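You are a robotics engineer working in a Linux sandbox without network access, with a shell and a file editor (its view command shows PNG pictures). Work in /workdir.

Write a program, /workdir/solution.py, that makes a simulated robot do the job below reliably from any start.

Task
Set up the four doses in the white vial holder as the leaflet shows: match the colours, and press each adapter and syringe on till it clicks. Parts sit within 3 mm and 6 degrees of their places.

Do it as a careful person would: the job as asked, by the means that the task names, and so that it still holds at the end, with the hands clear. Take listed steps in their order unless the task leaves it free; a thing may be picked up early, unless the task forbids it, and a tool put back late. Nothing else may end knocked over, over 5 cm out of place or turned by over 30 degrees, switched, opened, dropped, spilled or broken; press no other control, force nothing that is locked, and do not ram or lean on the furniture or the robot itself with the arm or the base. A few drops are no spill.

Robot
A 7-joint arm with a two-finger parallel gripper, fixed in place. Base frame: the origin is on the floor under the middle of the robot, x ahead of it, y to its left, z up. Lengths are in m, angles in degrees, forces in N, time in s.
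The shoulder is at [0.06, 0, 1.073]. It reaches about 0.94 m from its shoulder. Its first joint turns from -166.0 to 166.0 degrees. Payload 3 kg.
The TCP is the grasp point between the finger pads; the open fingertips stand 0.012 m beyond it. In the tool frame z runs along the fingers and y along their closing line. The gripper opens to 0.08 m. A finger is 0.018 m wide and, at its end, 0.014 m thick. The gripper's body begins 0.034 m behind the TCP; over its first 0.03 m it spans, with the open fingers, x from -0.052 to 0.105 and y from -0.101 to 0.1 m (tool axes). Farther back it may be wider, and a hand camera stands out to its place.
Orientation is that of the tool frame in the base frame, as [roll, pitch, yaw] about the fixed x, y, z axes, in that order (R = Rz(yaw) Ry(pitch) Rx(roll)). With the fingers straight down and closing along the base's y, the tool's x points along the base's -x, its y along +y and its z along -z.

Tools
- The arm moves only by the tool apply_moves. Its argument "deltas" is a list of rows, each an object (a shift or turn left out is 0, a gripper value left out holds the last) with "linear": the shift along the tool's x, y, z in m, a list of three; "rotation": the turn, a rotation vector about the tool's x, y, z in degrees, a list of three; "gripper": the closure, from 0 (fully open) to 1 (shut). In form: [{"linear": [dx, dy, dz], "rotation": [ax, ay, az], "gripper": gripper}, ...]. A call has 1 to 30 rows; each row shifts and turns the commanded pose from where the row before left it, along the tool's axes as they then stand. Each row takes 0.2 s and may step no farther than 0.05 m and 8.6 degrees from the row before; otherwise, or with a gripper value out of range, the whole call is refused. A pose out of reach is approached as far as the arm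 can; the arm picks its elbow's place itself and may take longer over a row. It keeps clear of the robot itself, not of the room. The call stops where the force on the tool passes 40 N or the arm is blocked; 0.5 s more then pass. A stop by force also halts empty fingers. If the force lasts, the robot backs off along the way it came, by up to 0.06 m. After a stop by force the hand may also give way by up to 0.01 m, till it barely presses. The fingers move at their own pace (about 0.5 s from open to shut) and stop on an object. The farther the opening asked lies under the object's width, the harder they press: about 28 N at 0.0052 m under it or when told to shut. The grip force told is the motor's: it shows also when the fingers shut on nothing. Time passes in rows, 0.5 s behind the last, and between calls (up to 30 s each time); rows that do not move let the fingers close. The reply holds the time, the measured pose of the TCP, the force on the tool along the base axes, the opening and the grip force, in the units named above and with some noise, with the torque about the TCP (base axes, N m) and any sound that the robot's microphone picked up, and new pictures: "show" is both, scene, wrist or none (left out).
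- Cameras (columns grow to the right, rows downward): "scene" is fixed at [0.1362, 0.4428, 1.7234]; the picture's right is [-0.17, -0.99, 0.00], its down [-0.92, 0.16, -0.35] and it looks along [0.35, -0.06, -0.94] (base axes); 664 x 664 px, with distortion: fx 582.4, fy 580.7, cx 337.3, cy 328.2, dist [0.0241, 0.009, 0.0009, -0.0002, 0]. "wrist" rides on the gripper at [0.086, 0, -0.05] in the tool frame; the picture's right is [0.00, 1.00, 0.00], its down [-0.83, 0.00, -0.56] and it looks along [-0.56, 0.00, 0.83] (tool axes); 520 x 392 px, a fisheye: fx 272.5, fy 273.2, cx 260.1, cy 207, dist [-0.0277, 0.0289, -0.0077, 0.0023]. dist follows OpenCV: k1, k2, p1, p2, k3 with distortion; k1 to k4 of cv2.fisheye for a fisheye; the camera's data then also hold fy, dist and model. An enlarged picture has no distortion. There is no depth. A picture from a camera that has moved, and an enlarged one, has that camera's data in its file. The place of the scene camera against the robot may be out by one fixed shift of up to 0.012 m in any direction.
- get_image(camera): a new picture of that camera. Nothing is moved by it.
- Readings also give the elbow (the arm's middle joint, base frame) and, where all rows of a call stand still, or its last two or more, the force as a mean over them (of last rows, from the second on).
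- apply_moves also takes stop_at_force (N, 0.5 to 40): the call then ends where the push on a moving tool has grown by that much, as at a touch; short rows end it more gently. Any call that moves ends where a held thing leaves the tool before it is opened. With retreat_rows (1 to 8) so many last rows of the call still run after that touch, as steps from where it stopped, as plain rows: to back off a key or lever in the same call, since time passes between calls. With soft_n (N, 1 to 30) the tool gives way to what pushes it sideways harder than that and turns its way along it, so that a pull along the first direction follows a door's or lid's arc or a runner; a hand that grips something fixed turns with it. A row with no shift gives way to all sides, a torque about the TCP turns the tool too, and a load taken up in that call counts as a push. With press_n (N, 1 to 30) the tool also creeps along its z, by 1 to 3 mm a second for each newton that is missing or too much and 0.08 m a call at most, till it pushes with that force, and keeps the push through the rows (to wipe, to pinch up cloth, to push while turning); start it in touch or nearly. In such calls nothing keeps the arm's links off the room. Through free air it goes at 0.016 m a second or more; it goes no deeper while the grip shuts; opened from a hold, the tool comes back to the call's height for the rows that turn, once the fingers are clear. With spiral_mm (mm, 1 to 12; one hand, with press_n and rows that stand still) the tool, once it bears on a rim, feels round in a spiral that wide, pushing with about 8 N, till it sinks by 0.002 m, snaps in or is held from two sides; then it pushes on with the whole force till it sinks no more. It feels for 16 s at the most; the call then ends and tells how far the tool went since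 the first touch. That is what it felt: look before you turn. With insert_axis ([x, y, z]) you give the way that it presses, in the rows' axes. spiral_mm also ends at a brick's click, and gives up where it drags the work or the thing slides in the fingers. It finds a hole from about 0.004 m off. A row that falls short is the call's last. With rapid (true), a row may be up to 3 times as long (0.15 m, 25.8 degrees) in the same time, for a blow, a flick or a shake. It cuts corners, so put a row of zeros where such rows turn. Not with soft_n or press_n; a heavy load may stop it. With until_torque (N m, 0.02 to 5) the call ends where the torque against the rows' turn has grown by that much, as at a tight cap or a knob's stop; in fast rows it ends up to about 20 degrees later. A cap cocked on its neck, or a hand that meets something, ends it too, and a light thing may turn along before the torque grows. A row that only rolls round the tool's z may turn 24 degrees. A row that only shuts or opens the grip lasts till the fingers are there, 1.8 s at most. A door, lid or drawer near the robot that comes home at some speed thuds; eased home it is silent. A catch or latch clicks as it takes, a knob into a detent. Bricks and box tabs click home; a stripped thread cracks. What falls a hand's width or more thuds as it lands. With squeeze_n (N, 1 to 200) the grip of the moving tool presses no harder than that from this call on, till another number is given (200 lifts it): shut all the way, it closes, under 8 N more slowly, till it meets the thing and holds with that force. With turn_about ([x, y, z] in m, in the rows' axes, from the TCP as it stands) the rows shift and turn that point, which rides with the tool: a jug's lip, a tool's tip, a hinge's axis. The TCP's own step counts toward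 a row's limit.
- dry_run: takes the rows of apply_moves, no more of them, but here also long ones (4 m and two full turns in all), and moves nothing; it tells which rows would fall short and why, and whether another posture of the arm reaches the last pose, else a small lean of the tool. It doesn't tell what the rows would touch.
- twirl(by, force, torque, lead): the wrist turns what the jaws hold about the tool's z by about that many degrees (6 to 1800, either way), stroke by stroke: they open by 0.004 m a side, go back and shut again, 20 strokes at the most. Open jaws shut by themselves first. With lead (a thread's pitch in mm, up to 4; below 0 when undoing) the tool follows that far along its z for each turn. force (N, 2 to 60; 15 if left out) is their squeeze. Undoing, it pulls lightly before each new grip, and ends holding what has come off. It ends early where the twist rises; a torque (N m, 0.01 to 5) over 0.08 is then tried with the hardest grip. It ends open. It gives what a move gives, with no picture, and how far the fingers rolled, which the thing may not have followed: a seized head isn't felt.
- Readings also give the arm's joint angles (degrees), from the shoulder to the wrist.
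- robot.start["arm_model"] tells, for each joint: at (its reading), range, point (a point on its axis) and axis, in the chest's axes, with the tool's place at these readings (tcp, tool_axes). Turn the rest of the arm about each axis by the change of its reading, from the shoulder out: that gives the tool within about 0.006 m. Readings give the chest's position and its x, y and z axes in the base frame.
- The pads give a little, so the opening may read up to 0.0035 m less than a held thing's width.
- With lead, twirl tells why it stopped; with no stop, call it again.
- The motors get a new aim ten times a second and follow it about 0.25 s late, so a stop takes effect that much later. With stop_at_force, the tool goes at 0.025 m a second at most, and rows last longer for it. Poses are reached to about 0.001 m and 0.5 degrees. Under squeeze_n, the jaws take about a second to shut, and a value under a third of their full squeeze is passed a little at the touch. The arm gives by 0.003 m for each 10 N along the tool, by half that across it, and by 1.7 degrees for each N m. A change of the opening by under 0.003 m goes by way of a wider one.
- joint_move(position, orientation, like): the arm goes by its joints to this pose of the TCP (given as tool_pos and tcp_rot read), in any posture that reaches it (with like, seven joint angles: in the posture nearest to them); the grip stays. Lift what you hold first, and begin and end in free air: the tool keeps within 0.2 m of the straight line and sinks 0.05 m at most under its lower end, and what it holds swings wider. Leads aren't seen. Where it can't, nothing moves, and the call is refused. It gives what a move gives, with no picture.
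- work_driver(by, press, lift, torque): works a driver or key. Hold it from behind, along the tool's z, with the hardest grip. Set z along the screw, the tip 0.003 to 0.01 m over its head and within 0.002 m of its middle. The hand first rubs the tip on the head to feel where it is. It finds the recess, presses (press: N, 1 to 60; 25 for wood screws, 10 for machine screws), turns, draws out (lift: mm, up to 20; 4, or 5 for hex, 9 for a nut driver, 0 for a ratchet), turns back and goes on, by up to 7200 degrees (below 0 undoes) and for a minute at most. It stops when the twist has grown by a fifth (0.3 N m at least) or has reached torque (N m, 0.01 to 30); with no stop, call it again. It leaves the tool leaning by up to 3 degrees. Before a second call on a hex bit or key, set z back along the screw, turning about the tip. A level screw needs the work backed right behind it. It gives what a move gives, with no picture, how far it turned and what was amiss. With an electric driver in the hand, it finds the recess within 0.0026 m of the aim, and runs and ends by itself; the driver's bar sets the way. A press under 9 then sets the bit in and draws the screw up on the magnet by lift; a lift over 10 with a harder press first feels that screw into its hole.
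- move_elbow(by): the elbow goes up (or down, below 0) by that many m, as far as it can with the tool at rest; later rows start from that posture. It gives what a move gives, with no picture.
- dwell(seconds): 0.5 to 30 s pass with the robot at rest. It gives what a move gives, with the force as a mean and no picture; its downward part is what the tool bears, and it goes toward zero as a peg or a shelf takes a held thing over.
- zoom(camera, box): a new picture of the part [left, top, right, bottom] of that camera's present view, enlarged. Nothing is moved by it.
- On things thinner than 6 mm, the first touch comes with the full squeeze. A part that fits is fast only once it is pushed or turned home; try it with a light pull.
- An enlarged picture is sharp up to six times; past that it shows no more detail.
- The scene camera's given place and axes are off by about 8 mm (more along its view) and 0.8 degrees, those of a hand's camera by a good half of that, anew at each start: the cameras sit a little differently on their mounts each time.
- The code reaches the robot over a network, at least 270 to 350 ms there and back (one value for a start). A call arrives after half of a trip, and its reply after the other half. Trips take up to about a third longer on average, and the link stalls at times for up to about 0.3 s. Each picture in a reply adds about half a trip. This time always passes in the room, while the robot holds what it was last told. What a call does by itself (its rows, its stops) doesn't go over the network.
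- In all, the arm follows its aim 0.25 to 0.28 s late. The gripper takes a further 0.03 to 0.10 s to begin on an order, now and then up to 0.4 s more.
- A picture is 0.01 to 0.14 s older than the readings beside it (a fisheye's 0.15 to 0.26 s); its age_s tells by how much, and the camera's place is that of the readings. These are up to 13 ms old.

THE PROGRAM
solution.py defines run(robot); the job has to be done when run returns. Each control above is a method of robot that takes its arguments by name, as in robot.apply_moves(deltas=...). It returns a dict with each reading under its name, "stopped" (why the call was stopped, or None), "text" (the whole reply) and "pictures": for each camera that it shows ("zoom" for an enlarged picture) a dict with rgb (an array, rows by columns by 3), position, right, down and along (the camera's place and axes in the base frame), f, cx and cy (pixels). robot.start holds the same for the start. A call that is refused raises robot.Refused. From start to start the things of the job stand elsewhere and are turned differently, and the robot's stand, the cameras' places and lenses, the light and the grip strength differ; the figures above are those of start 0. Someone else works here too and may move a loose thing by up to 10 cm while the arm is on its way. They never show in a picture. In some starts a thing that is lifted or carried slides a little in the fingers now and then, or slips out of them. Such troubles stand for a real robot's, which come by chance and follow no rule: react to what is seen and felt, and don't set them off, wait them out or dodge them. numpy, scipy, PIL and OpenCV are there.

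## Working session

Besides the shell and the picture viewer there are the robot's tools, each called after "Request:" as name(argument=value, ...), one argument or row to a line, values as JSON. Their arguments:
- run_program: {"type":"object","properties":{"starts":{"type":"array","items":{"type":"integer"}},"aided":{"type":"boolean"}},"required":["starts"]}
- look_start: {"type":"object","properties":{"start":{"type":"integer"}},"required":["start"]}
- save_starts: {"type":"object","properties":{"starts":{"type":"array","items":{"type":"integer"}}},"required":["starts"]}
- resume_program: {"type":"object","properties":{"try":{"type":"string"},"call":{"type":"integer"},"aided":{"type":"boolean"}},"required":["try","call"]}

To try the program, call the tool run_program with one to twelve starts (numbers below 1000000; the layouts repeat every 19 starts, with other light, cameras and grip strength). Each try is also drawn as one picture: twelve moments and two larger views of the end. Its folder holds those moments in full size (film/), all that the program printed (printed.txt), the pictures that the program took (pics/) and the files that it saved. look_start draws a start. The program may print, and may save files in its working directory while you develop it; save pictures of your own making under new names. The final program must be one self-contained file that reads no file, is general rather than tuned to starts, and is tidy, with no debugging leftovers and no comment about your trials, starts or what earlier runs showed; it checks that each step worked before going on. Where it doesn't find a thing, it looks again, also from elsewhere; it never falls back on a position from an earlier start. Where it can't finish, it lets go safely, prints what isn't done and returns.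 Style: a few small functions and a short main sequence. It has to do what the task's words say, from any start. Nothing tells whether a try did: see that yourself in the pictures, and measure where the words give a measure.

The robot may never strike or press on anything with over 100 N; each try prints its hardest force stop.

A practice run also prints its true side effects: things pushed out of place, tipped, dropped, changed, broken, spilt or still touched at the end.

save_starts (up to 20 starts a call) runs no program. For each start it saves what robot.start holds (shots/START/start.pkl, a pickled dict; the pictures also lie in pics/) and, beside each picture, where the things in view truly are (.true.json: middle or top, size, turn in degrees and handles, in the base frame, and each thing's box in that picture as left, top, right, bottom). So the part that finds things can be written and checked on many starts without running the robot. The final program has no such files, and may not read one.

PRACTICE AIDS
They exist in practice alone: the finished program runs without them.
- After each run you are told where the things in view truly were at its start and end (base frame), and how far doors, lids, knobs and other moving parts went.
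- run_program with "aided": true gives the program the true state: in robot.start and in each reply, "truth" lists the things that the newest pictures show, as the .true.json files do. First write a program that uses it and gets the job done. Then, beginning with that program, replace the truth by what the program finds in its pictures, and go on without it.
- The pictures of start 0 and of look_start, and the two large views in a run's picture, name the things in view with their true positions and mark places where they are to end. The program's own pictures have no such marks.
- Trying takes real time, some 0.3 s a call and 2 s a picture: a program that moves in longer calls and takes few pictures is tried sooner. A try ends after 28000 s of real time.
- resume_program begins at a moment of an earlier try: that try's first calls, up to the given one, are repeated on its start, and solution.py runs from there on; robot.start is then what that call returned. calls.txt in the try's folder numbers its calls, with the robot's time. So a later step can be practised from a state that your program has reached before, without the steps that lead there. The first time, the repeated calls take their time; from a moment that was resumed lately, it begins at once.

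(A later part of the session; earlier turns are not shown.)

```bash
cd /workdir; cat rep.py sub.py t15.py t13.py t22.py t28.py dev.py mont.py; ./build.sh src/z_dev.py; python -c "import solution"; ls runs | tail -12
```

```text
"""report on runs: final truth against seats, disturbances, notable notes"""
from dev import *
import re,os
COL=['blue','red','green','yellow']
def name(p): return 'neck plate' if p==PLATE else {'vial':'%s band vial','adapter':'%s vial adapter','syringe':'%s band syringe'}[p.kind]%COL[p.colour]
Z={'vial':0.781,'plate':0.799,'adapter':0.824,'syringe':0.897}
for run in sys.argv[1:]:
    L=pickle.load(open(run+'/log.pkl','rb'));notes=open(run+'/notes.txt').read()
    m=re.search(r'holder \[(.*?)\] (\S+)',notes)
    H=pose(np.array(m[1].split(),float)/1000,float(m[2])) if m else np.eye(4)
    last={};ev=[]
    for i,l in enumerate(L,1):
        r=l['reply']
        if 'tool_pos' in r: tcp=np.array(r['tool_pos']);w=r['grip_width']
        for t in r.get('truth',[]):
            n=t['name'];c=np.array(t['centre'])
            if n in last and np.linalg.norm(c-last[n][0])>0.004:
                far=np.linalg.norm(c[:2]-tcp[:2])>0.04
                if far: ev.append('   [%d] %s moved %s tilt %s (last seen %d)'%(i,n,((c-last[n][0])*1000).round(),t.get('tilt'),last[n][2]))
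            last[n]=(c,t,i)
    bad=[];worst=[0,0]
    if last:
      for p in PARTS:
        c,t,_=last.get(name(p),(np.zeros(3),{},0))
        s=put(H,(0 if p==PLATE else WELLS[p.colour],0,0));s[2]=Z[p.kind]
        e=np.linalg.norm(c-s)*1000;worst=[max(worst[0],round(e,1)),max(worst[1],t.get('tilt',0))]
        if e>2.5 or t.get('tilt',0)>4: bad.append('%s %.0fmm %sdeg'%(name(p),e,t.get('tilt')))
    tm=[l['reply']['time'] for l in L if 'time' in l['reply']][-1]
    print(os.path.basename(run),'OK' if last and not bad else 'unaided' if not last else 'BAD %s'%bad[:3],'worst',worst,'calls',len(L),'t',tm)
    for e in ev[:6]: print(e)
    shown=0
    for ln in notes.splitlines():
        k=re.search(r'held (\S+) (\S+) \[(.*?)\] tilt (\S+)',ln)
        big=k and (abs(np.array(k[3].split(),float)).max()>3.5 or abs(float(k[4]))>5.5 or float(k[2])<0.55)
        if re.search('TROUBLE|STOP|HEARD|NOTE',ln) or big:
            shown+=1
            if shown<=14: print('  ',ln[:170])
    extra=notes.count('pressed')-13
    if extra>0: print('   extra presses',extra)
def sub(fn,a,b):
    s=open(fn).read(); assert a in s,(fn,a); open(fn,'w').write(s.replace(a,b,1))
def cut(fn,a,b,new):
    s=open(fn).read(); i=s.index(a); j=s.index(b,i) if b else len(s); open(fn,'w').write(s[:i]+new+s[j:])
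A,B,C,D,E,F=['src/%s.py'%n for n in ('a_core','b_sight','c_parts','d_room','e_bench','f_work')]
from dev import *
COL=['blue','red','green','yellow']
def setup(run):
    L=pickle.load(open(run+'/log.pkl','rb'))
    lens=Lens();P=[l for l in L if l['control']=='get_image']
    near=[View(l['reply']['pictures']['wrist'],lens,0.08) for l in P[7:12]]
    import re
    m=re.search(r'holder \[(.*?)\] (\S+)',open(run+'/notes.txt').read())
    H=pose(np.array(m[1].split(),float)/1000,float(m[2]))
    H,_=calibrate(near,H);learn_colours(near,H)
    return L,lens,H
def truth(L,i,kind,c):
    n={'vial':'%s band vial','adapter':'%s vial adapter','syringe':'%s band syringe','plate':'neck plate%.0s'}[kind]%COL[c]
    t=[t for t in L[i-1]['reply'].get('truth',[]) if t['name']==n]
    return t[0] if t else None
def zoom(L,i,lens): return View(L[i-1]['reply']['pictures']['zoom'],lens,0.02)
if __name__=='__main__':
  L,lens,H=setup('runs/012_start15')
  for kind,items,g0 in(('vial',[(0,26,30),(1,39,43),(2,52,56),(3,65,69)],[0.021,0.029,0.046,0.00445,0.0685]),('adapter',[(0,104,108),(1,119,123),(2,134,138),(3,149,153)],[0.0145,0,0.0165,0.0075,0.034])):
    g=np.array(g0);V=[(c,zoom(L,i,lens),k) for c,a,b in items for k,i in enumerate((a,b))]
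    tr=np.array([truth(L,a,kind,c)['centre'][:2] for c,a,b in items]);xy=np.array([[t,t] for t in tr])
    def outl(v,T,g,c,k):
        lo,hi,si=band(v,T,*g[:3]);col=lens.colours[c];im=v.hue@col/(col@col)
        if kind=='vial': return [(im,lo),(im,hi),(im,si),(v.pale,circle([0,0,g[4]],g[3]))]
        return [(im,lo),(im,si)]+([(v.pale,circle([0,0,g[4]],-g[3]))] if k==0 else [])
    for reach in(0.003,0.0015,0.001):
        E=[]
        for c,v,k in V:
            T=pose((*xy[c,k],TABLE))
            for j,(im,o) in enumerate(outl(v,T,g,c,k)):
                o=o.copy();E.append((c,v,k,j,o,edges(v,im,T,o,reach)))
        def res(x,split=False):
            gg=g+x[:5];XY=xy+x[5:].reshape(4,2,2);R=[]
            for c,v,k,j,o,m in E:
                T=pose((*XY[c,k],TABLE));o[:]=outl(v,T,gg,c,k)[j][1];R.append(m(T))
            return R if split else np.concatenate(R+[(XY[:,0]-tr).ravel()*0.7,(XY[:,0]-XY[:,1])[:,0]*0])
        x=solve(res,[0.001]*5+[0.003]*16);R=res(x,True);g=g+x[:5];xy=xy+x[5:].reshape(4,2,2)
    print(kind,g*1000)
    for c in range(4):
        v=V[2*c+1][1];print(' ',c,'hover-truth',(xy[c,0]-tr[c])*1000,'grip-hover (tool)',v.tool[:2,:2].T@(xy[c,1]-xy[c,0])*1000,'in tool',put(inv(v.tool),(*xy[c,1],TABLE))*1000,[(len(r),round(float(np.median(abs(r)))*1000,2)) for e,r in zip(E,R) if e[0]==c and len(r)])
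from dev import *
L=pickle.load(open(sys.argv[1]+'/log.pkl','rb'))
for i in range(int(sys.argv[2])-1,int(sys.argv[3])):
    l=L[i];r=l['reply']
    if 'tool_pos' in r:
        print(i+1,l['control'],len(l['arguments'].get('deltas',[])),{k:v for k,v in l['arguments'].items() if k!='deltas'},'aim',(l.get('after',l['aim'])[:3,3]*1000).round(1),'pos',np.array(r['tool_pos'])*1000,r['tcp_rot'],r['joint angles'],r['force'],r['grip_width'],r['stopped'])
        if len(sys.argv)>4: print('   ',r['text'][:600].replace('\n',' | '))
from t15 import *
def over(v,part,T):
    im=v.data['rgb'][...,::-1].copy()
    for _,o in outlines(v,part,T):
        for p in v.project(put(T,o[:,:3])):
            if abs(p).max()<2000: cv2.circle(im,(int(p[0]*16),int(p[1]*16)),20,(255,0,255),-1,cv2.LINE_AA,4)
    return im
if __name__=='__main__':
  L,lens,H=setup('runs/015_start0')
  for kind,c,calls in (('vial',1,[26,29,32,35]),('adapter',0,[50,53,56,59,62,65]),('adapter',2,[68,71,74,77]),('syringe',3,[86,89,93,96,118])):
    for i in calls:
        v=zoom(L,i,lens);t=truth(L,i,kind,c);part=Part(kind,c)
        T0=pose((*t['centre'][:2],TABLE+KINDS[kind].stands),yaw_of(v.tool))
        t0=time.time()
        s,T=fit_part(v,part,shifted(T0,(0.002,0.002,0)),UPRIGHT);s2,T2=fit_part(v,part,shifted(T0,(0.002,0.002,0)),IN_HAND)
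        print(kind,i,round(s,2),T[:3,3]*1000,round(s2,2),(inv(T)@T2)[:3,3]*1000,round(tilt_of(T2),1),round(time.time()-t0,2))
  L,lens,H=setup('runs/012_start15');ims=[]
  for i in (78,83,87,95,99):
    v=zoom(L,i,lens);t=truth(L,i,'plate',0)
    T0=pose(np.array(t['centre'])-0.0065*UP,t['yaw'])
    for d in (0,0.003,-0.003):
        s,T=fit_part(v,PLATE,T0@pose((d,0,0)),FLAT if i<80 else [0.003,0.001,0.003,0.005,0.05,0.02],(0.005,0.003,0.002,0.001))
        print(i,round(s,2),(inv(T0)@T)[:3,3]*1000,round(tilt_of(T),2),round(yaw_of(inv(T0)@T),2),(inv(v.tool)@T)[:3,3]*1000)
    ims.append(over(v,PLATE,T))
  mont(ims,'tmp/m.png',3,1)
from t22 import *
import re
def cases(run):
    out=[];part=None
    for ln in open(run+'/notes.txt'):
        m=re.match(r'\[(\d+)\] pick (\w+) (\d)',ln)
        if m: part=Part(m[2],int(m[3]))
        if re.match(r'\[\d+\] plate ',ln): part=PLATE
        m=re.match(r'\[(\d+)\]   held',ln)
        if m: out.append((int(m[1]),part))
    return out
if __name__=='__main__':
  for run in sys.argv[2:]:
    L,lens,H=setup(run);prev=None
    for i,part in cases(run):
        if part.kind!=sys.argv[1]: continue
        v=zoom(L,i,lens);t=truth(L,i,part.kind,part.colour or 0)
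        h={'vial':0.0345,'adapter':0.017,'syringe':0.065,'plate':0.0065}[part.kind]
        if part!=prev: held=inv(v.tool)@pose(np.array(t['centre'])-h*UP,t['yaw'] if part==PLATE else yaw_of(v.tool))
        prev=part;t0=time.time()
        s,T=fit_part([v],part,v.tool@held,IN_HAND,v.tool);ch=inv(held)@inv(v.tool)@T;held=inv(v.tool)@T
        print(run[-2:],i,part.colour,'lean %2.0f'%tilt_of(v.tool),'%.2f'%s,'chg',ch[:3,3]*1000,'err',(put(T,(0,0,h))-t['centre'])*1000,'%.1f'%tilt_of(T),t['tilt'],'%.2fs'%(time.time()-t0))
import pickle,time,sys,glob
exec(''.join(open(f).read() for f in sorted(glob.glob('/workdir/src/[a-s]_*.py'))))
np.set_printoptions(suppress=True,precision=2,linewidth=200)
def save(fn,im): cv2.imwrite(fn,np.ascontiguousarray(im[...,::-1]))
from mont import mont
import sys,cv2,numpy as np
def mont(files,out,cols,scale=1.0):
    ims=[cv2.imread(f) if isinstance(f,str) else f for f in files]
    ims=[cv2.resize(i,None,fx=scale,fy=scale,interpolation=cv2.INTER_AREA if scale<1 else cv2.INTER_CUBIC) for i in ims]
    h=max(i.shape[0] for i in ims);w=max(i.shape[1] for i in ims)
    rows=(len(ims)+cols-1)//cols
    M=np.zeros((rows*h,cols*w,3),np.uint8)
    for k,i in enumerate(ims):
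        M[k//cols*h:k//cols*h+i.shape[0],k%cols*w:k%cols*w+i.shape[1]]=i
    cv2.imwrite(out,M)
if __name__=='__main__':
    mont(sys.argv[4:],sys.argv[1],int(sys.argv[2]),float(sys.argv[3]))
016_start0
016_start1
016_start2
016_start3
017_start0
017_start1
017_start4
017_start5
017_start6
017_start7
017_start8
017_start9
```

Request:
run_program(
  starts=[5,7,8,10,11,12],
  aided=true,
)

```text
start 5: the program ran to its end; ended at 533 s after 298 calls; force stops 0; side effects: none; picture: runs/018_start5/film.png
truly, at the start (base frame, m): neck plate middle [0.444, 0.51, 0.746], turned -47.0 degrees; blue band vial middle [0.137, 0.413, 0.775], turned 12.0 degrees; red band vial middle [0.162, 0.54, 0.775], turned -117.0 degrees; green band vial middle [0.284, 0.621, 0.775], turned -128.0 degrees; yellow band vial middle [0.271, 0.36, 0.775], turned -141.0 degrees; blue vial adapter middle [0.202, 0.292, 0.757], turned -136.0 degrees; blue band syringe middle [0.492, 0.271, 0.811], turned -44.0 degrees; red vial adapter middle [0.202, 0.488, 0.757], turned -58.0 degrees; red band syringe middle [0.415, 0.192, 0.811], turned -44.0 degrees; green vial adapter middle [0.196, 0.352, 0.757], turned -149.0 degrees; green band syringe middle [0.455, 0.232, 0.811], turned -44.0 degrees; yellow vial adapter middle [0.328, 0.324, 0.757], turned 16.0 degrees; yellow band syringe middle [0.375, 0.151, 0.811], turned -44.0 degrees; red tape gun middle [0.062, 0.696, 0.769], turned 55.0 degrees
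truly, at the end (base frame, m): neck plate middle [0.352, 0.436, 0.799], turned -45.0 degrees; blue band vial middle [0.285, 0.503, 0.781], turned 12.0 degrees; red band vial middle [0.329, 0.459, 0.781], turned -118.0 degrees; green band vial middle [0.373, 0.415, 0.781], turned -128.0 degrees; yellow band vial middle [0.417, 0.371, 0.781], turned 70.0 degrees; blue vial adapter middle [0.285, 0.503, 0.824], turned -136.0 degrees; blue band syringe middle [0.286, 0.502, 0.897], turned 135.0 degrees; red vial adapter middle [0.329, 0.459, 0.824], turned -54.0 degrees; red band syringe middle [0.329, 0.458, 0.897], turned -45.0 degrees; green vial adapter middle [0.373, 0.415, 0.824], turned -148.0 degrees; green band syringe middle [0.374, 0.415, 0.897], turned -45.0 degrees; yellow vial adapter middle [0.417, 0.371, 0.824], turned -13.0 degrees; yellow band syringe middle [0.418, 0.371, 0.897], turned -45.0 degrees; syringe stand middle [0.433, 0.212, 0.76], turned -44.0 degrees; dose leaflet middle [0.484, 0.707, 0.873], turned -41.0 degrees
truly, parts that move: left spill locker door turns from 0 (shut) to 105 (open) degrees: 0 at the start, 0 to 0 on the way, 0 at the end; brown ward carton right wall turns from 90 (shut) to 0 (open) degrees: 2 at the start, 2 to 2 on the way, 2 at the end

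start 7: the program ran to its end; ended at 529 s after 298 calls; force stops 0; side effects: none; picture: runs/018_start7/film.png
truly, at the start (base frame, m): neck plate middle [0.468, 0.496, 0.746], turned -40.0 degrees; blue band vial middle [0.29, 0.593, 0.775], turned -103.0 degrees; red band vial middle [0.204, 0.441, 0.775], turned 0.0 degrees; green band vial middle [0.353, 0.648, 0.775], turned 135.0 degrees; yellow band vial middle [0.169, 0.525, 0.775], turned -78.0 degrees; blue vial adapter middle [0.218, 0.571, 0.757], turned 80.0 degrees; blue band syringe middle [0.601, 0.298, 0.811], turned -48.0 degrees; red vial adapter middle [0.334, 0.287, 0.757], turned 66.0 degrees; red band syringe middle [0.519, 0.224, 0.811], turned -48.0 degrees; green vial adapter middle [0.281, 0.32, 0.757], turned 84.0 degrees; green band syringe middle [0.561, 0.261, 0.811], turned -48.0 degrees; yellow vial adapter middle [0.408, 0.245, 0.757], turned -86.0 degrees; yellow band syringe middle [0.476, 0.186, 0.811], turned -48.0 degrees; syringe stand middle [0.538, 0.242, 0.76], turned -48.0 degrees
truly, at the end (base frame, m): neck plate middle [0.386, 0.401, 0.799], turned -45.0 degrees; blue band vial middle [0.32, 0.467, 0.781], turned -103.0 degrees; red band vial middle [0.364, 0.424, 0.781], turned -1.0 degrees; green band vial middle [0.408, 0.379, 0.781], turned 135.0 degrees; yellow band vial middle [0.452, 0.335, 0.781], turned 118.0 degrees; blue vial adapter middle [0.321, 0.467, 0.824], turned 80.0 degrees; blue band syringe middle [0.321, 0.467, 0.897], turned 134.0 degrees; red vial adapter middle [0.364, 0.424, 0.824], turned 65.0 degrees; red band syringe middle [0.365, 0.424, 0.897], turned -46.0 degrees; green vial adapter middle [0.408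, 0.379, 0.824], turned 84.0 degrees; green band syringe middle [0.409, 0.379, 0.897], turned -45.0 degrees; yellow vial adapter middle [0.452, 0.335, 0.824], turned -87.0 degrees; yellow band syringe middle [0.452, 0.335, 0.897], turned -45.0 degrees; syringe stand middle [0.538, 0.242, 0.76], turned -48.0 degrees
truly, parts that move: left spill locker door turns from 0 (shut) to 105 (open) degrees: 0 at the start, 0 to 0 on the way, 0 at the end; brown ward carton right wall turns from 90 (shut) to 0 (open) degrees: 2 at the start, 2 to 2 on the way, 2 at the end; brown ward carton right bottom flap turns from 90 (shut) to 0 (open) degrees: -0 at the start, -0 to -0 on the way, -0 at the end

start 8: the program ran to its end; ended at 483 s after 278 calls; force stops 0; side effects: none; picture: runs/018_start8/film.png
truly, at the start (base frame, m): neck plate middle [0.583, 0.14, 0.746], turned -70.0 degrees; blue band vial middle [0.295, 0.272, 0.775], turned -154.0 degrees; red band vial middle [0.44, 0.319, 0.775], turned -13.0 degrees; green band vial middle [0.387, 0.184, 0.775], turned -40.0 degrees; yellow band vial middle [0.303, 0.138, 0.775], turned -29.0 degrees; blue vial adapter middle [0.361, 0.033, 0.757], turned 13.0 degrees; blue band syringe middle [0.583, -0.166, 0.811], turned -94.0 degrees; red vial adapter middle [0.306, -0.113, 0.757], turned 84.0 degrees; red band syringe middle [0.473, -0.159, 0.811], turned -94.0 degrees; green vial adapter middle [0.361, -0.033, 0.757], turned -39.0 degrees; green band syringe middle [0.529, -0.163, 0.811], turned -94.0 degrees; yellow vial adapter middle [0.278, 0.019, 0.757], turned 24.0 degrees; yellow band syringe middle [0.416, -0.154, 0.811], turned -94.0 degrees; red tape gun middle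 [0.436, 0.449, 0.769], turned 10.0 degrees; dose leaflet middle [0.775, 0.121, 0.873], turned -92.0 degrees
truly, at the end (base frame, m): neck plate middle [0.457, 0.06, 0.799], turned -90.0 degrees; blue band vial middle [0.457, 0.154, 0.781], turned -153.0 degrees; red band vial middle [0.457, 0.092, 0.781], turned -13.0 degrees; green band vial middle [0.457, 0.03, 0.781], turned -39.0 degrees; yellow band vial middle [0.456, -0.032, 0.781], turned 10.0 degrees; blue vial adapter middle [0.457, 0.154, 0.824], turned 7.0 degrees; blue band syringe middle [0.457, 0.153, 0.897], turned -90.0 degrees; red vial adapter middle [0.457, 0.092, 0.824], turned 85.0 degrees; red band syringe middle [0.458, 0.092, 0.897], turned -90.0 degrees; green vial adapter middle [0.457, 0.03, 0.824], turned -37.0 degrees; green band syringe middle [0.458, 0.029, 0.897], turned -91.0 degrees; yellow vial adapter middle [0.456, -0.032, 0.824], turned 42.0 degrees; yellow band syringe middle [0.457, -0.033, 0.897], turned -91.0 degrees; syringe stand middle [0.501, -0.16, 0.76], turned -94.0 degrees; dose leaflet middle [0.775, 0.121, 0.873], turned -92.0 degrees
truly, parts that move: left spill locker door turns from 0 (shut) to 105 (open) degrees: 0 at the start, 0 to 0 on the way, 0 at the end; brown ward carton right bottom flap turns from 90 (shut) to 0 (open) degrees: -0 at the start, -0 to -0 on the way, -0 at the end; brown ward carton right wall turns from 90 (shut) to 0 (open) degrees: 2 at the start, 2 to 2 on the way, 2 at the end

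start 10: the program ran to its end; ended at 545 s after 298 calls; force stops 0; side effects: none; picture: runs/018_start10/film.png
truly, at the start (base frame, m): neck plate middle [0.496, 0.609, 0.746], turned 130.0 degrees; blue band vial middle [0.32, 0.321, 0.775], turned 36.0 degrees; red band vial middle [0.124, 0.461, 0.775], turned 136.0 degrees; green band vial middle [0.195, 0.49, 0.775], turned -105.0 degrees; yellow band vial middle [0.158, 0.615, 0.775], turned -44.0 degrees; blue vial adapter middle [0.391, 0.194, 0.757], turned 22.0 degrees; blue band syringe middle [0.575, 0.341, 0.811], turned -53.0 degrees; red vial adapter middle [0.617, 0.393, 0.757], turned -19.0 degrees; red band syringe middle [0.487, 0.274, 0.811], turned -53.0 degrees; green vial adapter middle [0.253, 0.676, 0.757], turned 163.0 degrees; green band syringe middle [0.532, 0.308, 0.811], turned -53.0 degrees; yellow vial adapter middle [0.332, 0.42, 0.757], turned 45.0 degrees; yellow band syringe middle [0.44, 0.24, 0.811], turned -53.0 degrees; syringe stand middle [0.508, 0.291, 0.76], turned -53.0 degrees; dose leaflet middle [0.629, 0.716, 0.873], turned -51.0 degrees
truly, at the end (base frame, m): neck plate middle [0.387, 0.472, 0.799], turned 135.0 degrees; blue band vial middle [0.32, 0.538, 0.781], turned 36.0 degrees; red band vial middle [0.365, 0.494, 0.781], turned 136.0 degrees; green band vial middle [0.408, 0.45, 0.781], turned -106.0 degrees; yellow band vial middle [0.452, 0.406, 0.781], turned 156.0 degrees; blue vial adapter middle [0.32, 0.538, 0.824], turned 22.0 degrees; blue band syringe middle [0.321, 0.538, 0.897], turned -45.0 degrees; red vial adapter middle [0.365, 0.494, 0.824], turned -21.0 degrees; red band syringe middle [0.366,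 0.494, 0.897], turned -45.0 degrees; green vial adapter middle [0.408, 0.45, 0.824], turned 155.0 degrees; green band syringe middle [0.409, 0.45, 0.897], turned -45.0 degrees; yellow vial adapter middle [0.452, 0.406, 0.824], turned 44.0 degrees; yellow band syringe middle [0.453, 0.406, 0.897], turned -45.0 degrees; syringe stand middle [0.508, 0.291, 0.76], turned -53.0 degrees
truly, parts that move: left spill locker door turns from 0 (shut) to 105 (open) degrees: 0 at the start, 0 to 0 on the way, 0 at the end; brown ward carton right bottom flap turns from 90 (shut) to 0 (open) degrees: -0 at the start, -0 to -0 on the way, -0 at the end; brown ward carton right wall turns from 90 (shut) to 0 (open) degrees: 2 at the start, 2 to 2 on the way, 2 at the end; brown ward carton right top flap turns from 90 (shut) to 0 (open) degrees: -0 at the start, -0 to -0 on the way, -0 at the end

start 11: the program ran to its end; ended at 431 s after 199 calls; force stops 0; side effects: none; picture: runs/018_start11/film.png
truly, at the start (base frame, m): neck plate middle [0.463, 0.535, 0.746], turned -43.0 degrees; blue band vial middle [0.345, 0.773, 0.775], turned -1.0 degrees; red band vial middle [0.12, 0.555, 0.775], turned 93.0 degrees; green band vial middle [0.238, 0.48, 0.775], turned -51.0 degrees; yellow band vial middle [0.094, 0.475, 0.775], turned -179.0 degrees; blue vial adapter middle [0.275, 0.677, 0.757], turned 34.0 degrees; blue band syringe middle [0.619, 0.401, 0.811], turned -47.0 degrees; red vial adapter middle [0.351, 0.414, 0.757], turned -93.0 degrees; red band syringe middle [0.539, 0.325, 0.811], turned -47.0 degrees; green vial adapter middle [0.251, 0.6, 0.757], turned -75.0 degrees; green band syringe middle [0.58, 0.363, 0.811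], turned -47.0 degrees; yellow vial adapter middle [0.391, 0.261, 0.757], turned -55.0 degrees; yellow band syringe middle [0.497, 0.286, 0.811], turned -47.0 degrees; red tape gun middle [0.097, 0.732, 0.769], turned 55.0 degrees
truly, at the end (base frame, m): neck plate middle [0.34, 0.423, 0.779], turned -41.0 degrees; blue band vial middle [0.322, 0.538, 0.781], turned -58.0 degrees; red band vial middle [0.365, 0.494, 0.781], turned 89.0 degrees; green band vial middle [0.409, 0.45, 0.781], turned -52.0 degrees; yellow band vial middle [0.453, 0.406, 0.781], turned 10.0 degrees; blue vial adapter middle [0.275, 0.677, 0.757], turned 34.0 degrees; blue band syringe middle [0.619, 0.401, 0.811], turned -47.0 degrees; red vial adapter middle [0.349, 0.411, 0.757], turned -92.0 degrees; red band syringe middle [0.539, 0.325, 0.811], turned -47.0 degrees; green vial adapter middle [0.251, 0.6, 0.757], turned -75.0 degrees; green band syringe middle [0.58, 0.363, 0.811], turned -47.0 degrees; yellow vial adapter middle [0.391, 0.261, 0.757], turned -55.0 degrees; yellow band syringe middle [0.497, 0.286, 0.811], turned -47.0 degrees; syringe stand middle [0.558, 0.344, 0.76], turned -47.0 degrees
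truly, parts that move: left spill locker door turns from 0 (shut) to 105 (open) degrees: 0 at the start, 0 to 0 on the way, 0 at the end; brown ward carton right top flap turns from 90 (shut) to 0 (open) degrees: -0 at the start, -0 to -0 on the way, -0 at the end; brown ward carton right bottom flap turns from 90 (shut) to 0 (open) degrees: -0 at the start, -0 to -0 on the way, -0 at the end; brown ward carton right wall turns from 90 (shut) to 0 (open) degrees: 2 at the start, 2 to 2 on the way, 2 at the end
plate None it slipped out
plate None it was not found
plate None it was not found
plate None it was not found
plate None it was not found
Not done: gave up

start 12: the program ran to its end; ended at 411 s after 183 calls; force stops 0; side effects: none; picture: runs/018_start12/film.png
truly, at the start (base frame, m): neck plate middle [0.461, 0.671, 0.746], turned -58.0 degrees; blue band vial middle [0.224, 0.765, 0.775], turned 139.0 degrees; red band vial middle [0.353, 0.44, 0.775], turned 21.0 degrees; green band vial middle [0.318, 0.809, 0.775], turned 88.0 degrees; yellow band vial middle [0.131, 0.699, 0.775], turned 134.0 degrees; blue vial adapter middle [0.168, 0.603, 0.757], turned 38.0 degrees; blue band syringe middle [0.585, 0.502, 0.811], turned -45.0 degrees; red vial adapter middle [0.412, 0.345, 0.757], turned -127.0 degrees; red band syringe middle [0.507, 0.423, 0.811], turned -45.0 degrees; green vial adapter middle [0.208, 0.487, 0.757], turned 55.0 degrees; green band syringe middle [0.547, 0.462, 0.811], turned -45.0 degrees; yellow vial adapter middle [0.274, 0.518, 0.757], turned 76.0 degrees; yellow band syringe middle [0.466, 0.382, 0.811], turned -45.0 degrees
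truly, at the end (base frame, m): neck plate middle [0.428, 0.718, 0.746], turned -58.0 degrees; blue band vial middle [0.285, 0.643, 0.781], turned 139.0 degrees; red band vial middle [0.329, 0.6, 0.781], turned 21.0 degrees; green band vial middle [0.373, 0.556, 0.781], turned 48.0 degrees; yellow band vial middle [0.418, 0.512, 0.781], turned 134.0 degrees; blue vial adapter middle [0.168, 0.603, 0.757], turned 38.0 degrees; blue band syringe middle [0.585, 0.502, 0.811], turned -45.0 degrees; red vial adapter middle [0.412, 0.345, 0.757], turned -127.0 degrees; red band syringe middle [0.507, 0.423, 0.811], turned -45.0 degrees; green vial adapter middle [0.208, 0.487, 0.757], turned 55.0 degrees; green band syringe middle [0.547, 0.462, 0.811], turned -45.0 degrees; yellow vial adapter middle [0.274, 0.518, 0.757], turned 76.0 degrees; yellow band syringe middle [0.466, 0.382, 0.811], turned -45.0 degrees; syringe stand middle [0.525, 0.442, 0.76], turned -45.0 degrees
truly, parts that move: left spill locker door turns from 0 (shut) to 105 (open) degrees: 0 at the start, 0 to 0 on the way, 0 at the end; brown ward carton right top flap turns from 90 (shut) to 0 (open) degrees: -0 at the start, -0 to -0 on the way, -0 at the end; brown ward carton right wall turns from 90 (shut) to 0 (open) degrees: 2 at the start, 2 to 2 on the way, 2 at the end; brown ward carton right bottom flap turns from 90 (shut) to 0 (open) degrees: -0 at the start, -0 to -0 on the way, -0 at the end
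plate None the hand met something on its way down
plate None it is out of reach
plate None it is out of reach
plate None it is out of reach
plate None it is out of reach
Not done: gave up
```

```bash
cd /workdir; python rep.py runs/018_start*; grep -n -A12 "plate" runs/018_start11/notes.txt | sed -n 1,60p | cut -c1-150 | grep -v stock; echo; grep -v stock runs/018_start12/notes.txt | tail -20 | cut -c1-150
```

```text
018_start10 OK worst [np.float64(1.3), 1] calls 298 t 543.8
   extra presses 1
018_start11 BAD ['neck plate 70mm 166deg', 'blue vial adapter 161mm 0deg', 'red vial adapter 107mm 0deg'] worst [np.float64(339.7), 166] calls 199 t 429.9
   [132] neck plate moved [-23. -69. -41.] tilt 166 (last seen 131)
   [60]   held 0.0186 0.8900 [ 0.4 -0.2 -5. ] tilt -0.4
   [132] STOP stopped in row 5: the held thing left the tool; the commanded pose is now the measured one
   [132] TROUBLE plate None it slipped out
   [147] TROUBLE plate None it was not found
   [162] TROUBLE plate None it was not found
   [177] TROUBLE plate None it was not found
   [192] TROUBLE plate None it was not found
018_start12 BAD ['neck plate 169mm 0deg', 'blue vial adapter 141mm 0deg', 'red vial adapter 276mm 0deg'] worst [np.float64(342.6), 1] calls 183 t 409.6
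   [103] neck plate moved [-33.  47.   0.] tilt 0 (last seen 102)
   [108] TROUBLE plate None the hand met something on its way down
   [125] TROUBLE plate None it is out of reach
   [142] TROUBLE plate None it is out of reach
   [159] TROUBLE plate None it is out of reach
   [176] TROUBLE plate None it is out of reach
018_start5 OK worst [np.float64(1.5), 1] calls 298 t 531.3
   extra presses 1
018_start7 OK worst [np.float64(1.0), 1] calls 298 t 527.6
   [74]   held 0.0191 0.9300 [-0.1  0.1 -6. ] tilt 0.1
   extra presses 1
018_start8 OK worst [np.float64(1.8), 1] calls 278 t 482.0
15-[24] pick vial 0 70 20 0.0294
16-[26]   hover 0.8333 [ 1.4 -1.3  0.6] 0.6000
17-[33]   held 0.0193 0.9700 [ 0.9 -0.5 -0.2] tilt -0.4
18-[34]   carry 10 0.0196
--
47:[102] plate 0.9620 [461.8 534.  740. ] -43.0839 [-0.3 -1.2  0. ]
48-[102]   across -0.0110
49-[102]   along 0.0279 92 0
50-[110]   held 0.0429 0.6700 [ 0.7 -0.  -0.6] tilt 0.1
51-[111]   carry 90 -0.0039
52-[113]   held 0.0429 0.6500 [0.1 0.3 0.2] tilt 0.0
53-[116]   over [0.1 0.6]
54-[118]   held 0.0424 0.6600 [0. 0. 0.] tilt -0.0
55-[118]   pressed [-0.1  0.1  0.2] 0.2000 []
56:[122] plate 0.8207 [362.4 493.1 804.5] -44.9741 [-1.5 -0.3  0. ]
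57-[122]   across -0.0065
58-[130]   held 0.0505 0.8600 [ 0.8 -0.3  0.5] tilt 0.1
59-[131]   carry 0 -0.0020
60-[132] STOP stopped in row 5: the held thing left the tool; the commanded pose is now the measured one
61:[132] TROUBLE plate None it slipped out
71:[147] TROUBLE plate None it was not found
81:[162] TROUBLE plate None it was not found
91:[177] TROUBLE plate None it was not found

[81] pick vial 3 40 0 0.0475
[83]   hover 0.9778 [-0.7 -0.5  0.6] 1.0000
[90]   held 0.0193 0.9900 [ 1.4 -0.2 -0.5] tilt -0.8
[91]   carry 40 0.0111
[93]   held 0.0193 1.0000 [0.1 0.2 0.1] tilt -0.0
[96]   over [0.2 0.1]
[98]   held 0.0193 0.9200 [-0.3 -0.4  0. ] tilt 0.2
[98]   pressed [0.8 0.4 0.3] 0.4000 []
[102] plate 0.9348 [459.7 670.5 740. ] -57.9069 [0.7 1.7 0. ]
[102]   across -0.0056
[102]   along 0.0040 77 10
[108] TROUBLE plate None the hand met something on its way down
[125] plate 0.9620 [427.6 717.4 740. ] -58.0293 [ 0.3 -0.1  0. ]
[125] TROUBLE plate None it is out of reach
[142] plate 0.9348 [427.3 717.7 740. ] -58.0329 [0.  0.2 0. ]
[142] TROUBLE plate None it is out of reach
[159] plate 0.9293 [427.3 717.5 740. ] -58.0652 [ 0.1 -0.   0. ]
[159] TROUBLE plate None it is out of reach
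[176] plate 0.9402 [427.4 717.6 740. ] -58.0400 [0.1 0.1 0. ]
[176] TROUBLE plate None it is out of reach
```

View /workdir/runs/018_start11/film.png

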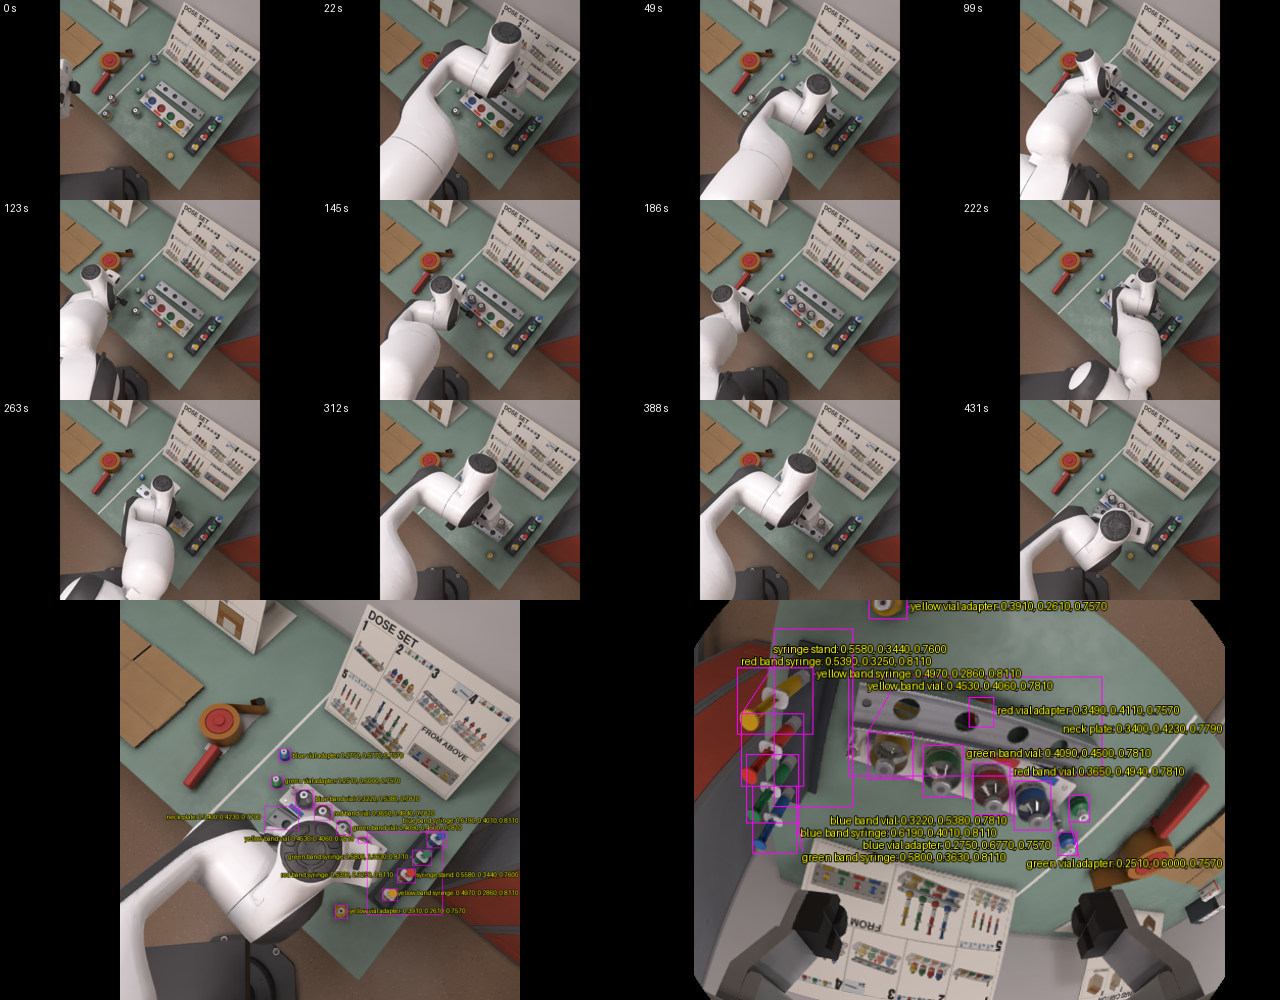

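```bash
cd /workdir; python t13.py runs/018_start11 122 133 v | cut -c1-520; echo; python t13.py runs/017_start5 1 400 | grep -n "left the tool" | cut -c1-300; grep -v stock runs/017_start5/notes.txt | sed -n '/plate/,+16p' | head -30 | cut -c1-140
```

```text
123 apply_moves 18 {} aim [368.  487.4 855.5] pos [367.4 488.2 855.6] [179.9, 0.2, -45.4] [20.8, 29.4, 37.0, 120.4, -27.6, 38.8, -58.3] [0.1, 0.8, 0.1] 0.0657 None
    time: 253.7 | tool_pos: [0.3674, 0.4882, 0.8556] | tcp_rot: [179.9, 0.2, -45.4] | force: [0.1, 0.8, 0.1] | mean force: [0.17, 0.3, -0.35] | moment: [0.04, -0.02, -0.03] | grip_width: 0.0657 | grasp_force: 0.1 | joint angles: [20.8, 29.4, 37.0, 120.4, -27.6, 38.8, -58.3] | elbow: [0.2431, 0.124, 1.3187] | joints allow a turn about the tool's z of: [230.0, -170.0] | chest position: [0.0001, 0.0, 1.0728] | chest axes: [[1.0, 0.0, 0.0], [0.0, 1.0, 0.0], [0.0, 0.0, 1.0]]
124 apply_moves 3 {} aim [368.  487.4 855.5] pos [367.4 488.2 855.7] [179.9, 0.2, -45.4] [20.8, 29.4, 37.0, 120.4, -27.6, 38.8, -58.3] [-0.1, 0.4, -0.4] 0.0657 None
    time: 255.2 | tool_pos: [0.3674, 0.4882, 0.8557] | tcp_rot: [179.9, 0.2, -45.4] | force: [-0.1, 0.4, -0.4] | mean force: [-0.1, -0.09, 0.14] | moment: [0.01, -0.02, 0.03] | grip_width: 0.0657 | grasp_force: 0.0 | joint angles: [20.8, 29.4, 37.0, 120.4, -27.6, 38.8, -58.3] | elbow: [0.2431, 0.124, 1.3187] | joints allow a turn about the tool's z of: [230.0, -170.0] | chest position: [0.0001, 0.0, 1.0728] | chest axes: [[1.0, 0.0, 0.0], [0.0, 1.0, 0.0], [0.0, 0.0, 1.0]]
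125 apply_moves 3 {'stop_at_force': 5} aim [368.  487.4 847.6] pos [367.3 487.4 847.8] [-179.8, -0.2, -44.9] [21.6, 30.1, 36.1, 120.5, -29.0, 37.9, -57.7] [0.1, 0.2, 0.9] 0.0657 None
    time: 256.6 | tool_pos: [0.3673, 0.4874, 0.8478] | tcp_rot: [-179.8, -0.2, -44.9] | force: [0.1, 0.2, 0.9] | moment: [-0.02, -0.01, 0.01] | grip_width: 0.0657 | grasp_force: 0.1 | joint angles: [21.6, 30.1, 36.1, 120.5, -29.0, 37.9, -57.7] | elbow: [0.2403, 0.126, 1.3168] | joints allow a turn about the tool's z of: [230.0, -170.0] | chest position: [0.0002, 0.0, 1.0728] | chest axes: [[1.0, 0.0, -0.0001], [0.0, 1.0, 0.0], [0.0001, 0.0, 1.0]]
126 apply_moves 3 {'stop_at_force': 5} aim [368.  487.4 839.6] pos [368.2 487.  840. ] [179.8, 0.2, -44.9] [21.7, 31.2, 35.6, 120.1, -29.3, 37.5, -57.9] [0.3, -0.7, -0.1] 0.0657 None
    time: 258.0 | tool_pos: [0.3682, 0.487, 0.84] | tcp_rot: [179.8, 0.2, -44.9] | force: [0.3, -0.7, -0.1] | moment: [-0.03, 0.04, -0.03] | grip_width: 0.0657 | grasp_force: 0.1 | joint angles: [21.7, 31.2, 35.6, 120.1, -29.3, 37.5, -57.9] | elbow: [0.2455, 0.1245, 1.3069] | joints allow a turn about the tool's z of: [230.0, -170.0] | chest position: [0.0001, 0.0, 1.0728] | chest axes: [[1.0, 0.0, 0.0], [0.0, 1.0, 0.0], [0.0, 0.0, 1.0]]
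127 apply_moves 3 {'stop_at_force': 5} aim [368.  487.4 831.5] pos [368.4 486.9 830.6] [180.0, -0.2, -45.0] [22.7, 32.2, 34.4, 120.1, -30.7, 36.5, -56.7] [0.3, 0.0, 0.7] 0.0657 None
    time: 259.4 | tool_pos: [0.3684, 0.4869, 0.8306] | tcp_rot: [180.0, -0.2, -45.0] | force: [0.3, 0.0, 0.7] | moment: [0.01, -0.04, -0.05] | grip_width: 0.0657 | grasp_force: 0.0 | joint angles: [22.7, 32.2, 34.4, 120.1, -30.7, 36.5, -56.7] | elbow: [0.2528, 0.1288, 1.3049] | joints allow a turn about the tool's z of: [230.0, -170.0] | chest position: [0.0001, 0.0, 1.0728] | chest axes: [[1.0, 0.0, 0.0], [0.0, 1.0, 0.0], [0.0, 0.0, 1.0]]
128 apply_moves 5 {'stop_at_force': 4} aim [368.  487.4 820.5] pos [367.5 487.6 822. ] [-179.9, -0.2, -45.0] [23.5, 33.3, 33.6, 119.8, -31.6, 35.7, -56.0] [-0.6, 1.0, -0.7] 0.0657 None
    time: 261.2 | tool_pos: [0.3675, 0.4876, 0.822] | tcp_rot: [-179.9, -0.2, -45.0] | force: [-0.6, 1.0, -0.7] | moment: [0.0, -0.02, 0.0] | grip_width: 0.0657 | grasp_force: 0.0 | joint angles: [23.5, 33.3, 33.6, 119.8, -31.6, 35.7, -56.0] | elbow: [0.2522, 0.1352, 1.3023] | joints allow a turn about the tool's z of: [230.0, -170.0] | chest position: [0.0001, 0.0, 1.0728] | chest axes: [[1.0, 0.0, 0.0], [0.0, 1.0, 0.0], [0.0, 0.0, 1.0]]
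129 apply_moves 1 {} aim [368.  487.4 820.5] pos [367.8 487.6 821.5] [179.8, -0.1, -45.0] [23.4, 33.4, 33.7, 119.6, -31.5, 36.0, -56.2] [0.5, 0.4, 0.1] 0.0505 None
    time: 263.0 | tool_pos: [0.3678, 0.4876, 0.8215] | tcp_rot: [179.8, -0.1, -45.0] | force: [0.5, 0.4, 0.1] | mean force: [-0.14, -0.05, 0.3] | moment: [-0.08, -0.14, 0.01] | grip_width: 0.0505 | grasp_force: 38.1 | joint angles: [23.4, 33.4, 33.7, 119.6, -31.5, 36.0, -56.2] | elbow: [0.2555, 0.1333, 1.2999] | joints allow a turn about the tool's z of: [230.0, -170.0] | chest position: [0.0001, 0.0, 1.0728] | chest axes: [[1.0, 0.0, 0.0], [0.0, 1.0, 0.0], [0.0, 0.0, 1.0]]
131 apply_moves 2 {} aim [368.  487.4 830.5] pos [367.7 487.2 830.1] [179.8, 0.0, -45.0] [22.6, 32.3, 34.6, 119.9, -30.4, 36.8, -56.9] [-0.5, -0.6, -1.0] 0.051 None
    time: 264.8 | tool_pos: [0.3677, 0.4872, 0.8301] | tcp_rot: [179.8, 0.0, -45.0] | force: [-0.5, -0.6, -1.0] | moment: [-0.03, 0.03, 0.0] | grip_width: 0.051 | grasp_force: 0.1 | joint angles: [22.6, 32.3, 34.6, 119.9, -30.4, 36.8, -56.9] | elbow: [0.2501, 0.1303, 1.3077] | joints allow a turn about the tool's z of: [230.0, -170.0] | chest position: [0.0001, 0.0, 1.0728] | chest axes: [[1.0, 0.0, 0.0], [0.0, 1.0, 0.0], [0.0, 0.0, 1.0]]
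132 apply_moves 5 {} aim [391.7 465.8 842.7] pos [391.7 465.8 842.7] [179.9, 0.1, -44.5] [18.4, 30.1, 35.6, 121.3, -28.8, 37.1, -61.6] [1.3, -0.4, -0.1] 0.0 stopped in row 5: the held thing left the tool; the commanded pose is now the measured one
    time: 266.9 | tool_pos: [0.3917, 0.4658, 0.8427] | tcp_rot: [179.9, 0.1, -44.5] | force: [1.3, -0.4, -0.1] | mean force: [0.01, 0.13, -0.07] | moment: [-0.02, -0.03, -0.02] | grip_width: 0.0 | grasp_force: 25.9 | joint angles: [18.4, 30.1, 35.6, 121.3, -28.8, 37.1, -61.6] | elbow: [0.2489, 0.1127, 1.311] | joints allow a turn about the tool's z of: [240.0, -170.0] | chest position: [0.0001, 0.0, 1.0728] | chest axes: [[1.0, 0.0, 0.0], [0.0, 1.0, 0.0], [0.0, 0.0, 1.0]] | stopped in row 5: the held thing left the
133 apply_moves 3 {} aim [391.7 465.8 882.7] pos [392.5 465.1 883.2] [179.9, 0.2, -44.5] [15.5, 25.3, 39.4, 121.7, -24.2, 40.9, -64.7] [-0.4, -0.1, -0.2] 0.0 None
    time: 268.4 | tool_pos: [0.3925, 0.4651, 0.8832] | tcp_rot: [179.9, 0.2, -44.5] | force: [-0.4, -0.1, -0.2] | moment: [-0.01, -0.02, 0.05] | grip_width: 0.0 | grasp_force: 26.3 | joint angles: [15.5, 25.3, 39.4, 121.7, -24.2, 40.9, -64.7] | elbow: [0.2322, 0.1018, 1.3325] | joints allow a turn about the tool's z of: [200.0, -160.0] | chest position: [0.0001, 0.0, 1.0728] | chest axes: [[1.0, 0.0, 0.0], [0.0, 1.0, 0.0], [0.0, 0.0, 1.0]]

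107:149 apply_moves 5 {} aim [351.7 435.7 841.3] pos [351.7 435.7 841.3] [179.8, 0.1, -44.7] [40.5, 19.5, 14.8, 132.4, -9.8, 29.3, -72.3] [0.6, -0.7, -0.2] 0.0 stopped in row 5: the held thing left the tool; the commanded pose is now the measured one
[24] plate 0.5565
[24] vial [0.81, 0.85, 0.91, 0.85]
[24] adapter [0.93, 0.93, 0.93, 0.93]
[24] syringe [0.9, 0.87, 0.89, 0.81]
[24] pick vial 0 -10 0 0.0614
[26]   hover 0.9444 [-0.5  0.7  0. ] 0.0000
[32]   held 0.0190 0.9800 [-0.6 -0.6 -0.4] tilt 0.4
[33]   carry -10 0.0213
[35]   held 0.0190 0.9800 [ 0.   0.1 -0. ] tilt -0.0
[38]   over [-1.  -0.3]
[40]   held 0.0190 0.9900 [-0.   0.  -0.1] tilt -0.1
[40]   pressed [ 0.3  0.  -0.1] 0.3000 [] [-1.2, -1.1, 0.8]
[42] pick vial 1 -10 0 0.0446
[44]   hover 1.0000 [-1.1 -0.1  0. ] 0.0000
[50]   held 0.0187 1.0000 [ 1.1 -0.3  0. ] tilt -0.6
[51]   carry -10 0.0300
[53]   held 0.0187 1.0000 [ 0.  -0.1  0.1] tilt 0.1
[98] plate 0.9620 [444.2 510.  740. ] -47.1406 [ 1.1 -0.5  0. ]
[98]   across -0.0057
[98]   along 0.0147 -92 -0.9848
[103] TROUBLE plate None the hand met something on its way down
[119] plate 0.5421
[119] vial []
[119] adapter [0.89, 0.9, 0.88, 0.9]
[119] syringe [0.89, 0.87, 0.89, 0.83]
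[121] plate 0.9620 [444.  510.5 740. ] -47.5087 [1. 0. 0.]
[121]   across -0.0056
[121]   along 0.0147 -93 -0.9848
[128]   again 0.7333 0.7333
[128]   held 0.0427 0.7300 [-0.3 -0.9 -0.2] tilt -0.2Traceback (most recent call last):
  File "/workdir/t13.py", line 4, in <module>
    l=L[i];r=l['reply']
      ~^^^
IndexError: list index out of range
```

```bash
cd /workdir; cat > t29.py <<'E'
from dev import *
import os
for run in sys.argv[1:]:
    L=pickle.load(open(run+'/log.pkl','rb'));shut=False;n=0;out=[]
    for i,l in enumerate(L,1):
        r=l['reply'];a=l['arguments']
        if l['control']=='apply_moves':
            g=a['deltas'][0].get('gripper')
            if g is not None:
                shut=g==1
                if shut: n+=1;f0=r['grasp_force'];i0=i;w0=r['grip_width'];z0=r['tool_pos'][2]
            if shut and (r['grasp_force']<0.6*f0 or abs(r['grip_width']-w0)>0.001): out.append('grip#%d +%d call %d w %.4f->%.4f f %.1f->%.1f dz %.3f'%(n,i-i0,i,w0,r['grip_width'],f0,r['grasp_force'],r['tool_pos'][2]-z0))
    print(os.path.basename(run),n,out[:4])
E
python t29.py runs/016_* runs/017_* runs/018_*; python t13.py runs/017_start5 144 150 v | cut -c1-250 | grep -v "^1"
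```

```text
016_start0 4 []
016_start1 4 []
016_start2 14 []
016_start3 13 []
017_start0 14 []
017_start1 14 []
017_start4 14 []
017_start5 6 ['grip#6 +3 call 149 w 0.0507->0.0000 f 44.1->29.6 dz 0.022']
017_start6 14 []
017_start7 10 []
017_start8 4 []
017_start9 15 []
018_start10 14 []
018_start11 6 ['grip#6 +2 call 131 w 0.0505->0.0510 f 38.1->0.1 dz 0.009', 'grip#6 +3 call 132 w 0.0505->0.0000 f 38.1->25.9 dz 0.021', 'grip#6 +4 call 133 w 0.0505->0.0000 f 38.1->26.3 dz 0.062']
018_start12 4 []
018_start5 14 []
018_start7 14 []
018_start8 13 []
    time: 305.1 | tool_pos: [0.3326, 0.458, 0.8309] | tcp_rot: [-180.0, 0.0, -45.2] | force: [0.5, -1.1, 0.1] | moment: [-0.03, 0.04, 0.01] | grip_width: 0.0652 | grasp_force: 0.0 | joint angles: [44.2, 21.9, 14.1, 130.5, -11.0, 28.6, -67.8] | elbow:
    time: 307.0 | tool_pos: [0.3309, 0.4586, 0.8196] | tcp_rot: [-180.0, 0.0, -45.2] | force: [0.2, 0.2, 0.3] | moment: [-0.01, -0.01, 0.0] | grip_width: 0.0652 | grasp_force: 0.0 | joint angles: [44.8, 23.5, 13.6, 130.3, -11.9, 27.3, -67.0] | elbow:
    time: 308.8 | tool_pos: [0.3309, 0.4586, 0.8196] | tcp_rot: [-180.0, 0.0, -45.2] | force: [0.0, -0.5, 0.0] | mean force: [0.07, 0.05, -0.2] | moment: [-0.04, -0.01, 0.0] | grip_width: 0.0507 | grasp_force: 44.1 | joint angles: [44.7, 23.5, 13.6, 
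    time: 310.8 | tool_pos: [0.3313, 0.457, 0.8292] | tcp_rot: [-180.0, 0.0, -45.2] | force: [-0.1, 0.2, -1.6] | moment: [-0.03, 0.0, -0.01] | grip_width: 0.0507 | grasp_force: 44.1 | joint angles: [44.1, 22.0, 14.2, 130.8, -11.2, 28.3, -67.5] | elbo
    time: 313.1 | tool_pos: [0.3517, 0.4357, 0.8413] | tcp_rot: [179.8, 0.1, -44.7] | force: [0.6, -0.7, -0.2] | mean force: [-0.04, -0.03, -0.35] | moment: [0.03, 0.02, -0.02] | grip_width: 0.0 | grasp_force: 29.6 | joint angles: [40.5, 19.5, 14.8, 
    time: 314.5 | tool_pos: [0.3517, 0.4356, 0.8413] | tcp_rot: [179.8, 0.1, -44.7] | force: [-0.6, -0.1, -0.4] | mean force: [0.03, -0.18, 0.15] | moment: [0.02, 0.01, -0.03] | grip_width: 0.0661 | grasp_force: 0.0 | joint angles: [40.5, 19.5, 14.8,
```

```bash
cd /workdir; cat > t30.py <<'E'
import re,sys,os
for run in sys.argv[1:]:
    part=None;k=0;out=[]
    for ln in open(run+'/notes.txt'):
        m=re.match(r'\[(\d+)\] pick (\w+) (\d)',ln)
        if m: part=m[2]+m[3];k=0
        if re.match(r'\[\d+\] plate \S+ \[',ln): part='plate';k=0
        m=re.search(r'\[(\d+)\]   held (\S+) (\S+) \[(.*?)\] tilt (\S+)',ln)
        if m:
            k+=1;d=[float(x) for x in m[4].split()]
            if k>1 and (abs(d[2])>1.2 or (k==2 and abs(float(m[5]))>1.5)): out.append('%s#%d[%s] %s t%s'%(part,k,m[1],d,m[5]))
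    print(os.path.basename(run),out)
E
python t30.py runs/01[2-8]_*
```

```text
012_start15 []
013_start8 []
014_start8 []
015_start0 []
016_start0 []
016_start1 []
016_start2 ['adapter3#2[199] [-1.1, -0.0, -2.8] t-2.2', 'syringe1#2[235] [2.2, -0.0, 3.2] t0.3', 'syringe3#2[285] [3.4, 0.2, -1.2] t-4.3', 'syringe3#3[290] [-0.6, -0.2, 1.5] t1.9']
016_start3 ['syringe0#2[198] [0.1, 0.1, -1.4] t-1.1']
017_start0 ['adapter1#3[168] [1.1, 0.2, 1.9] t-2.4']
017_start1 ['vial3#2[89] [0.5, -0.7, -3.6] t-0.2', 'plate#3[132] [-0.2, 0.0, -1.4] t-0.1', 'adapter0#2[145] [-0.1, 0.7, -3.2] t0.7', 'adapter2#2[199] [-0.6, 0.1, 0.2] t1.8']
017_start4 []
017_start5 []
017_start6 ['vial0#2[35] [-0.3, 0.1, -5.5] t0.2']
017_start7 []
017_start8 []
017_start9 []
018_start10 []
018_start11 ['vial1#2[55] [-0.2, -0.3, -2.6] t0.2', 'vial1#3[60] [0.4, -0.2, -5.0] t-0.4']
018_start12 []
018_start5 []
018_start7 ['vial2#2[74] [-0.1, 0.1, -6.0] t0.1']
018_start8 ['adapter1#3[156] [2.5, 0.4, 1.5] t-5.1', 'adapter2#3[175] [2.1, 0.2, 1.4] t-3.9', 'adapter3#3[194] [1.4, 0.3, 1.4] t-2.4']
```

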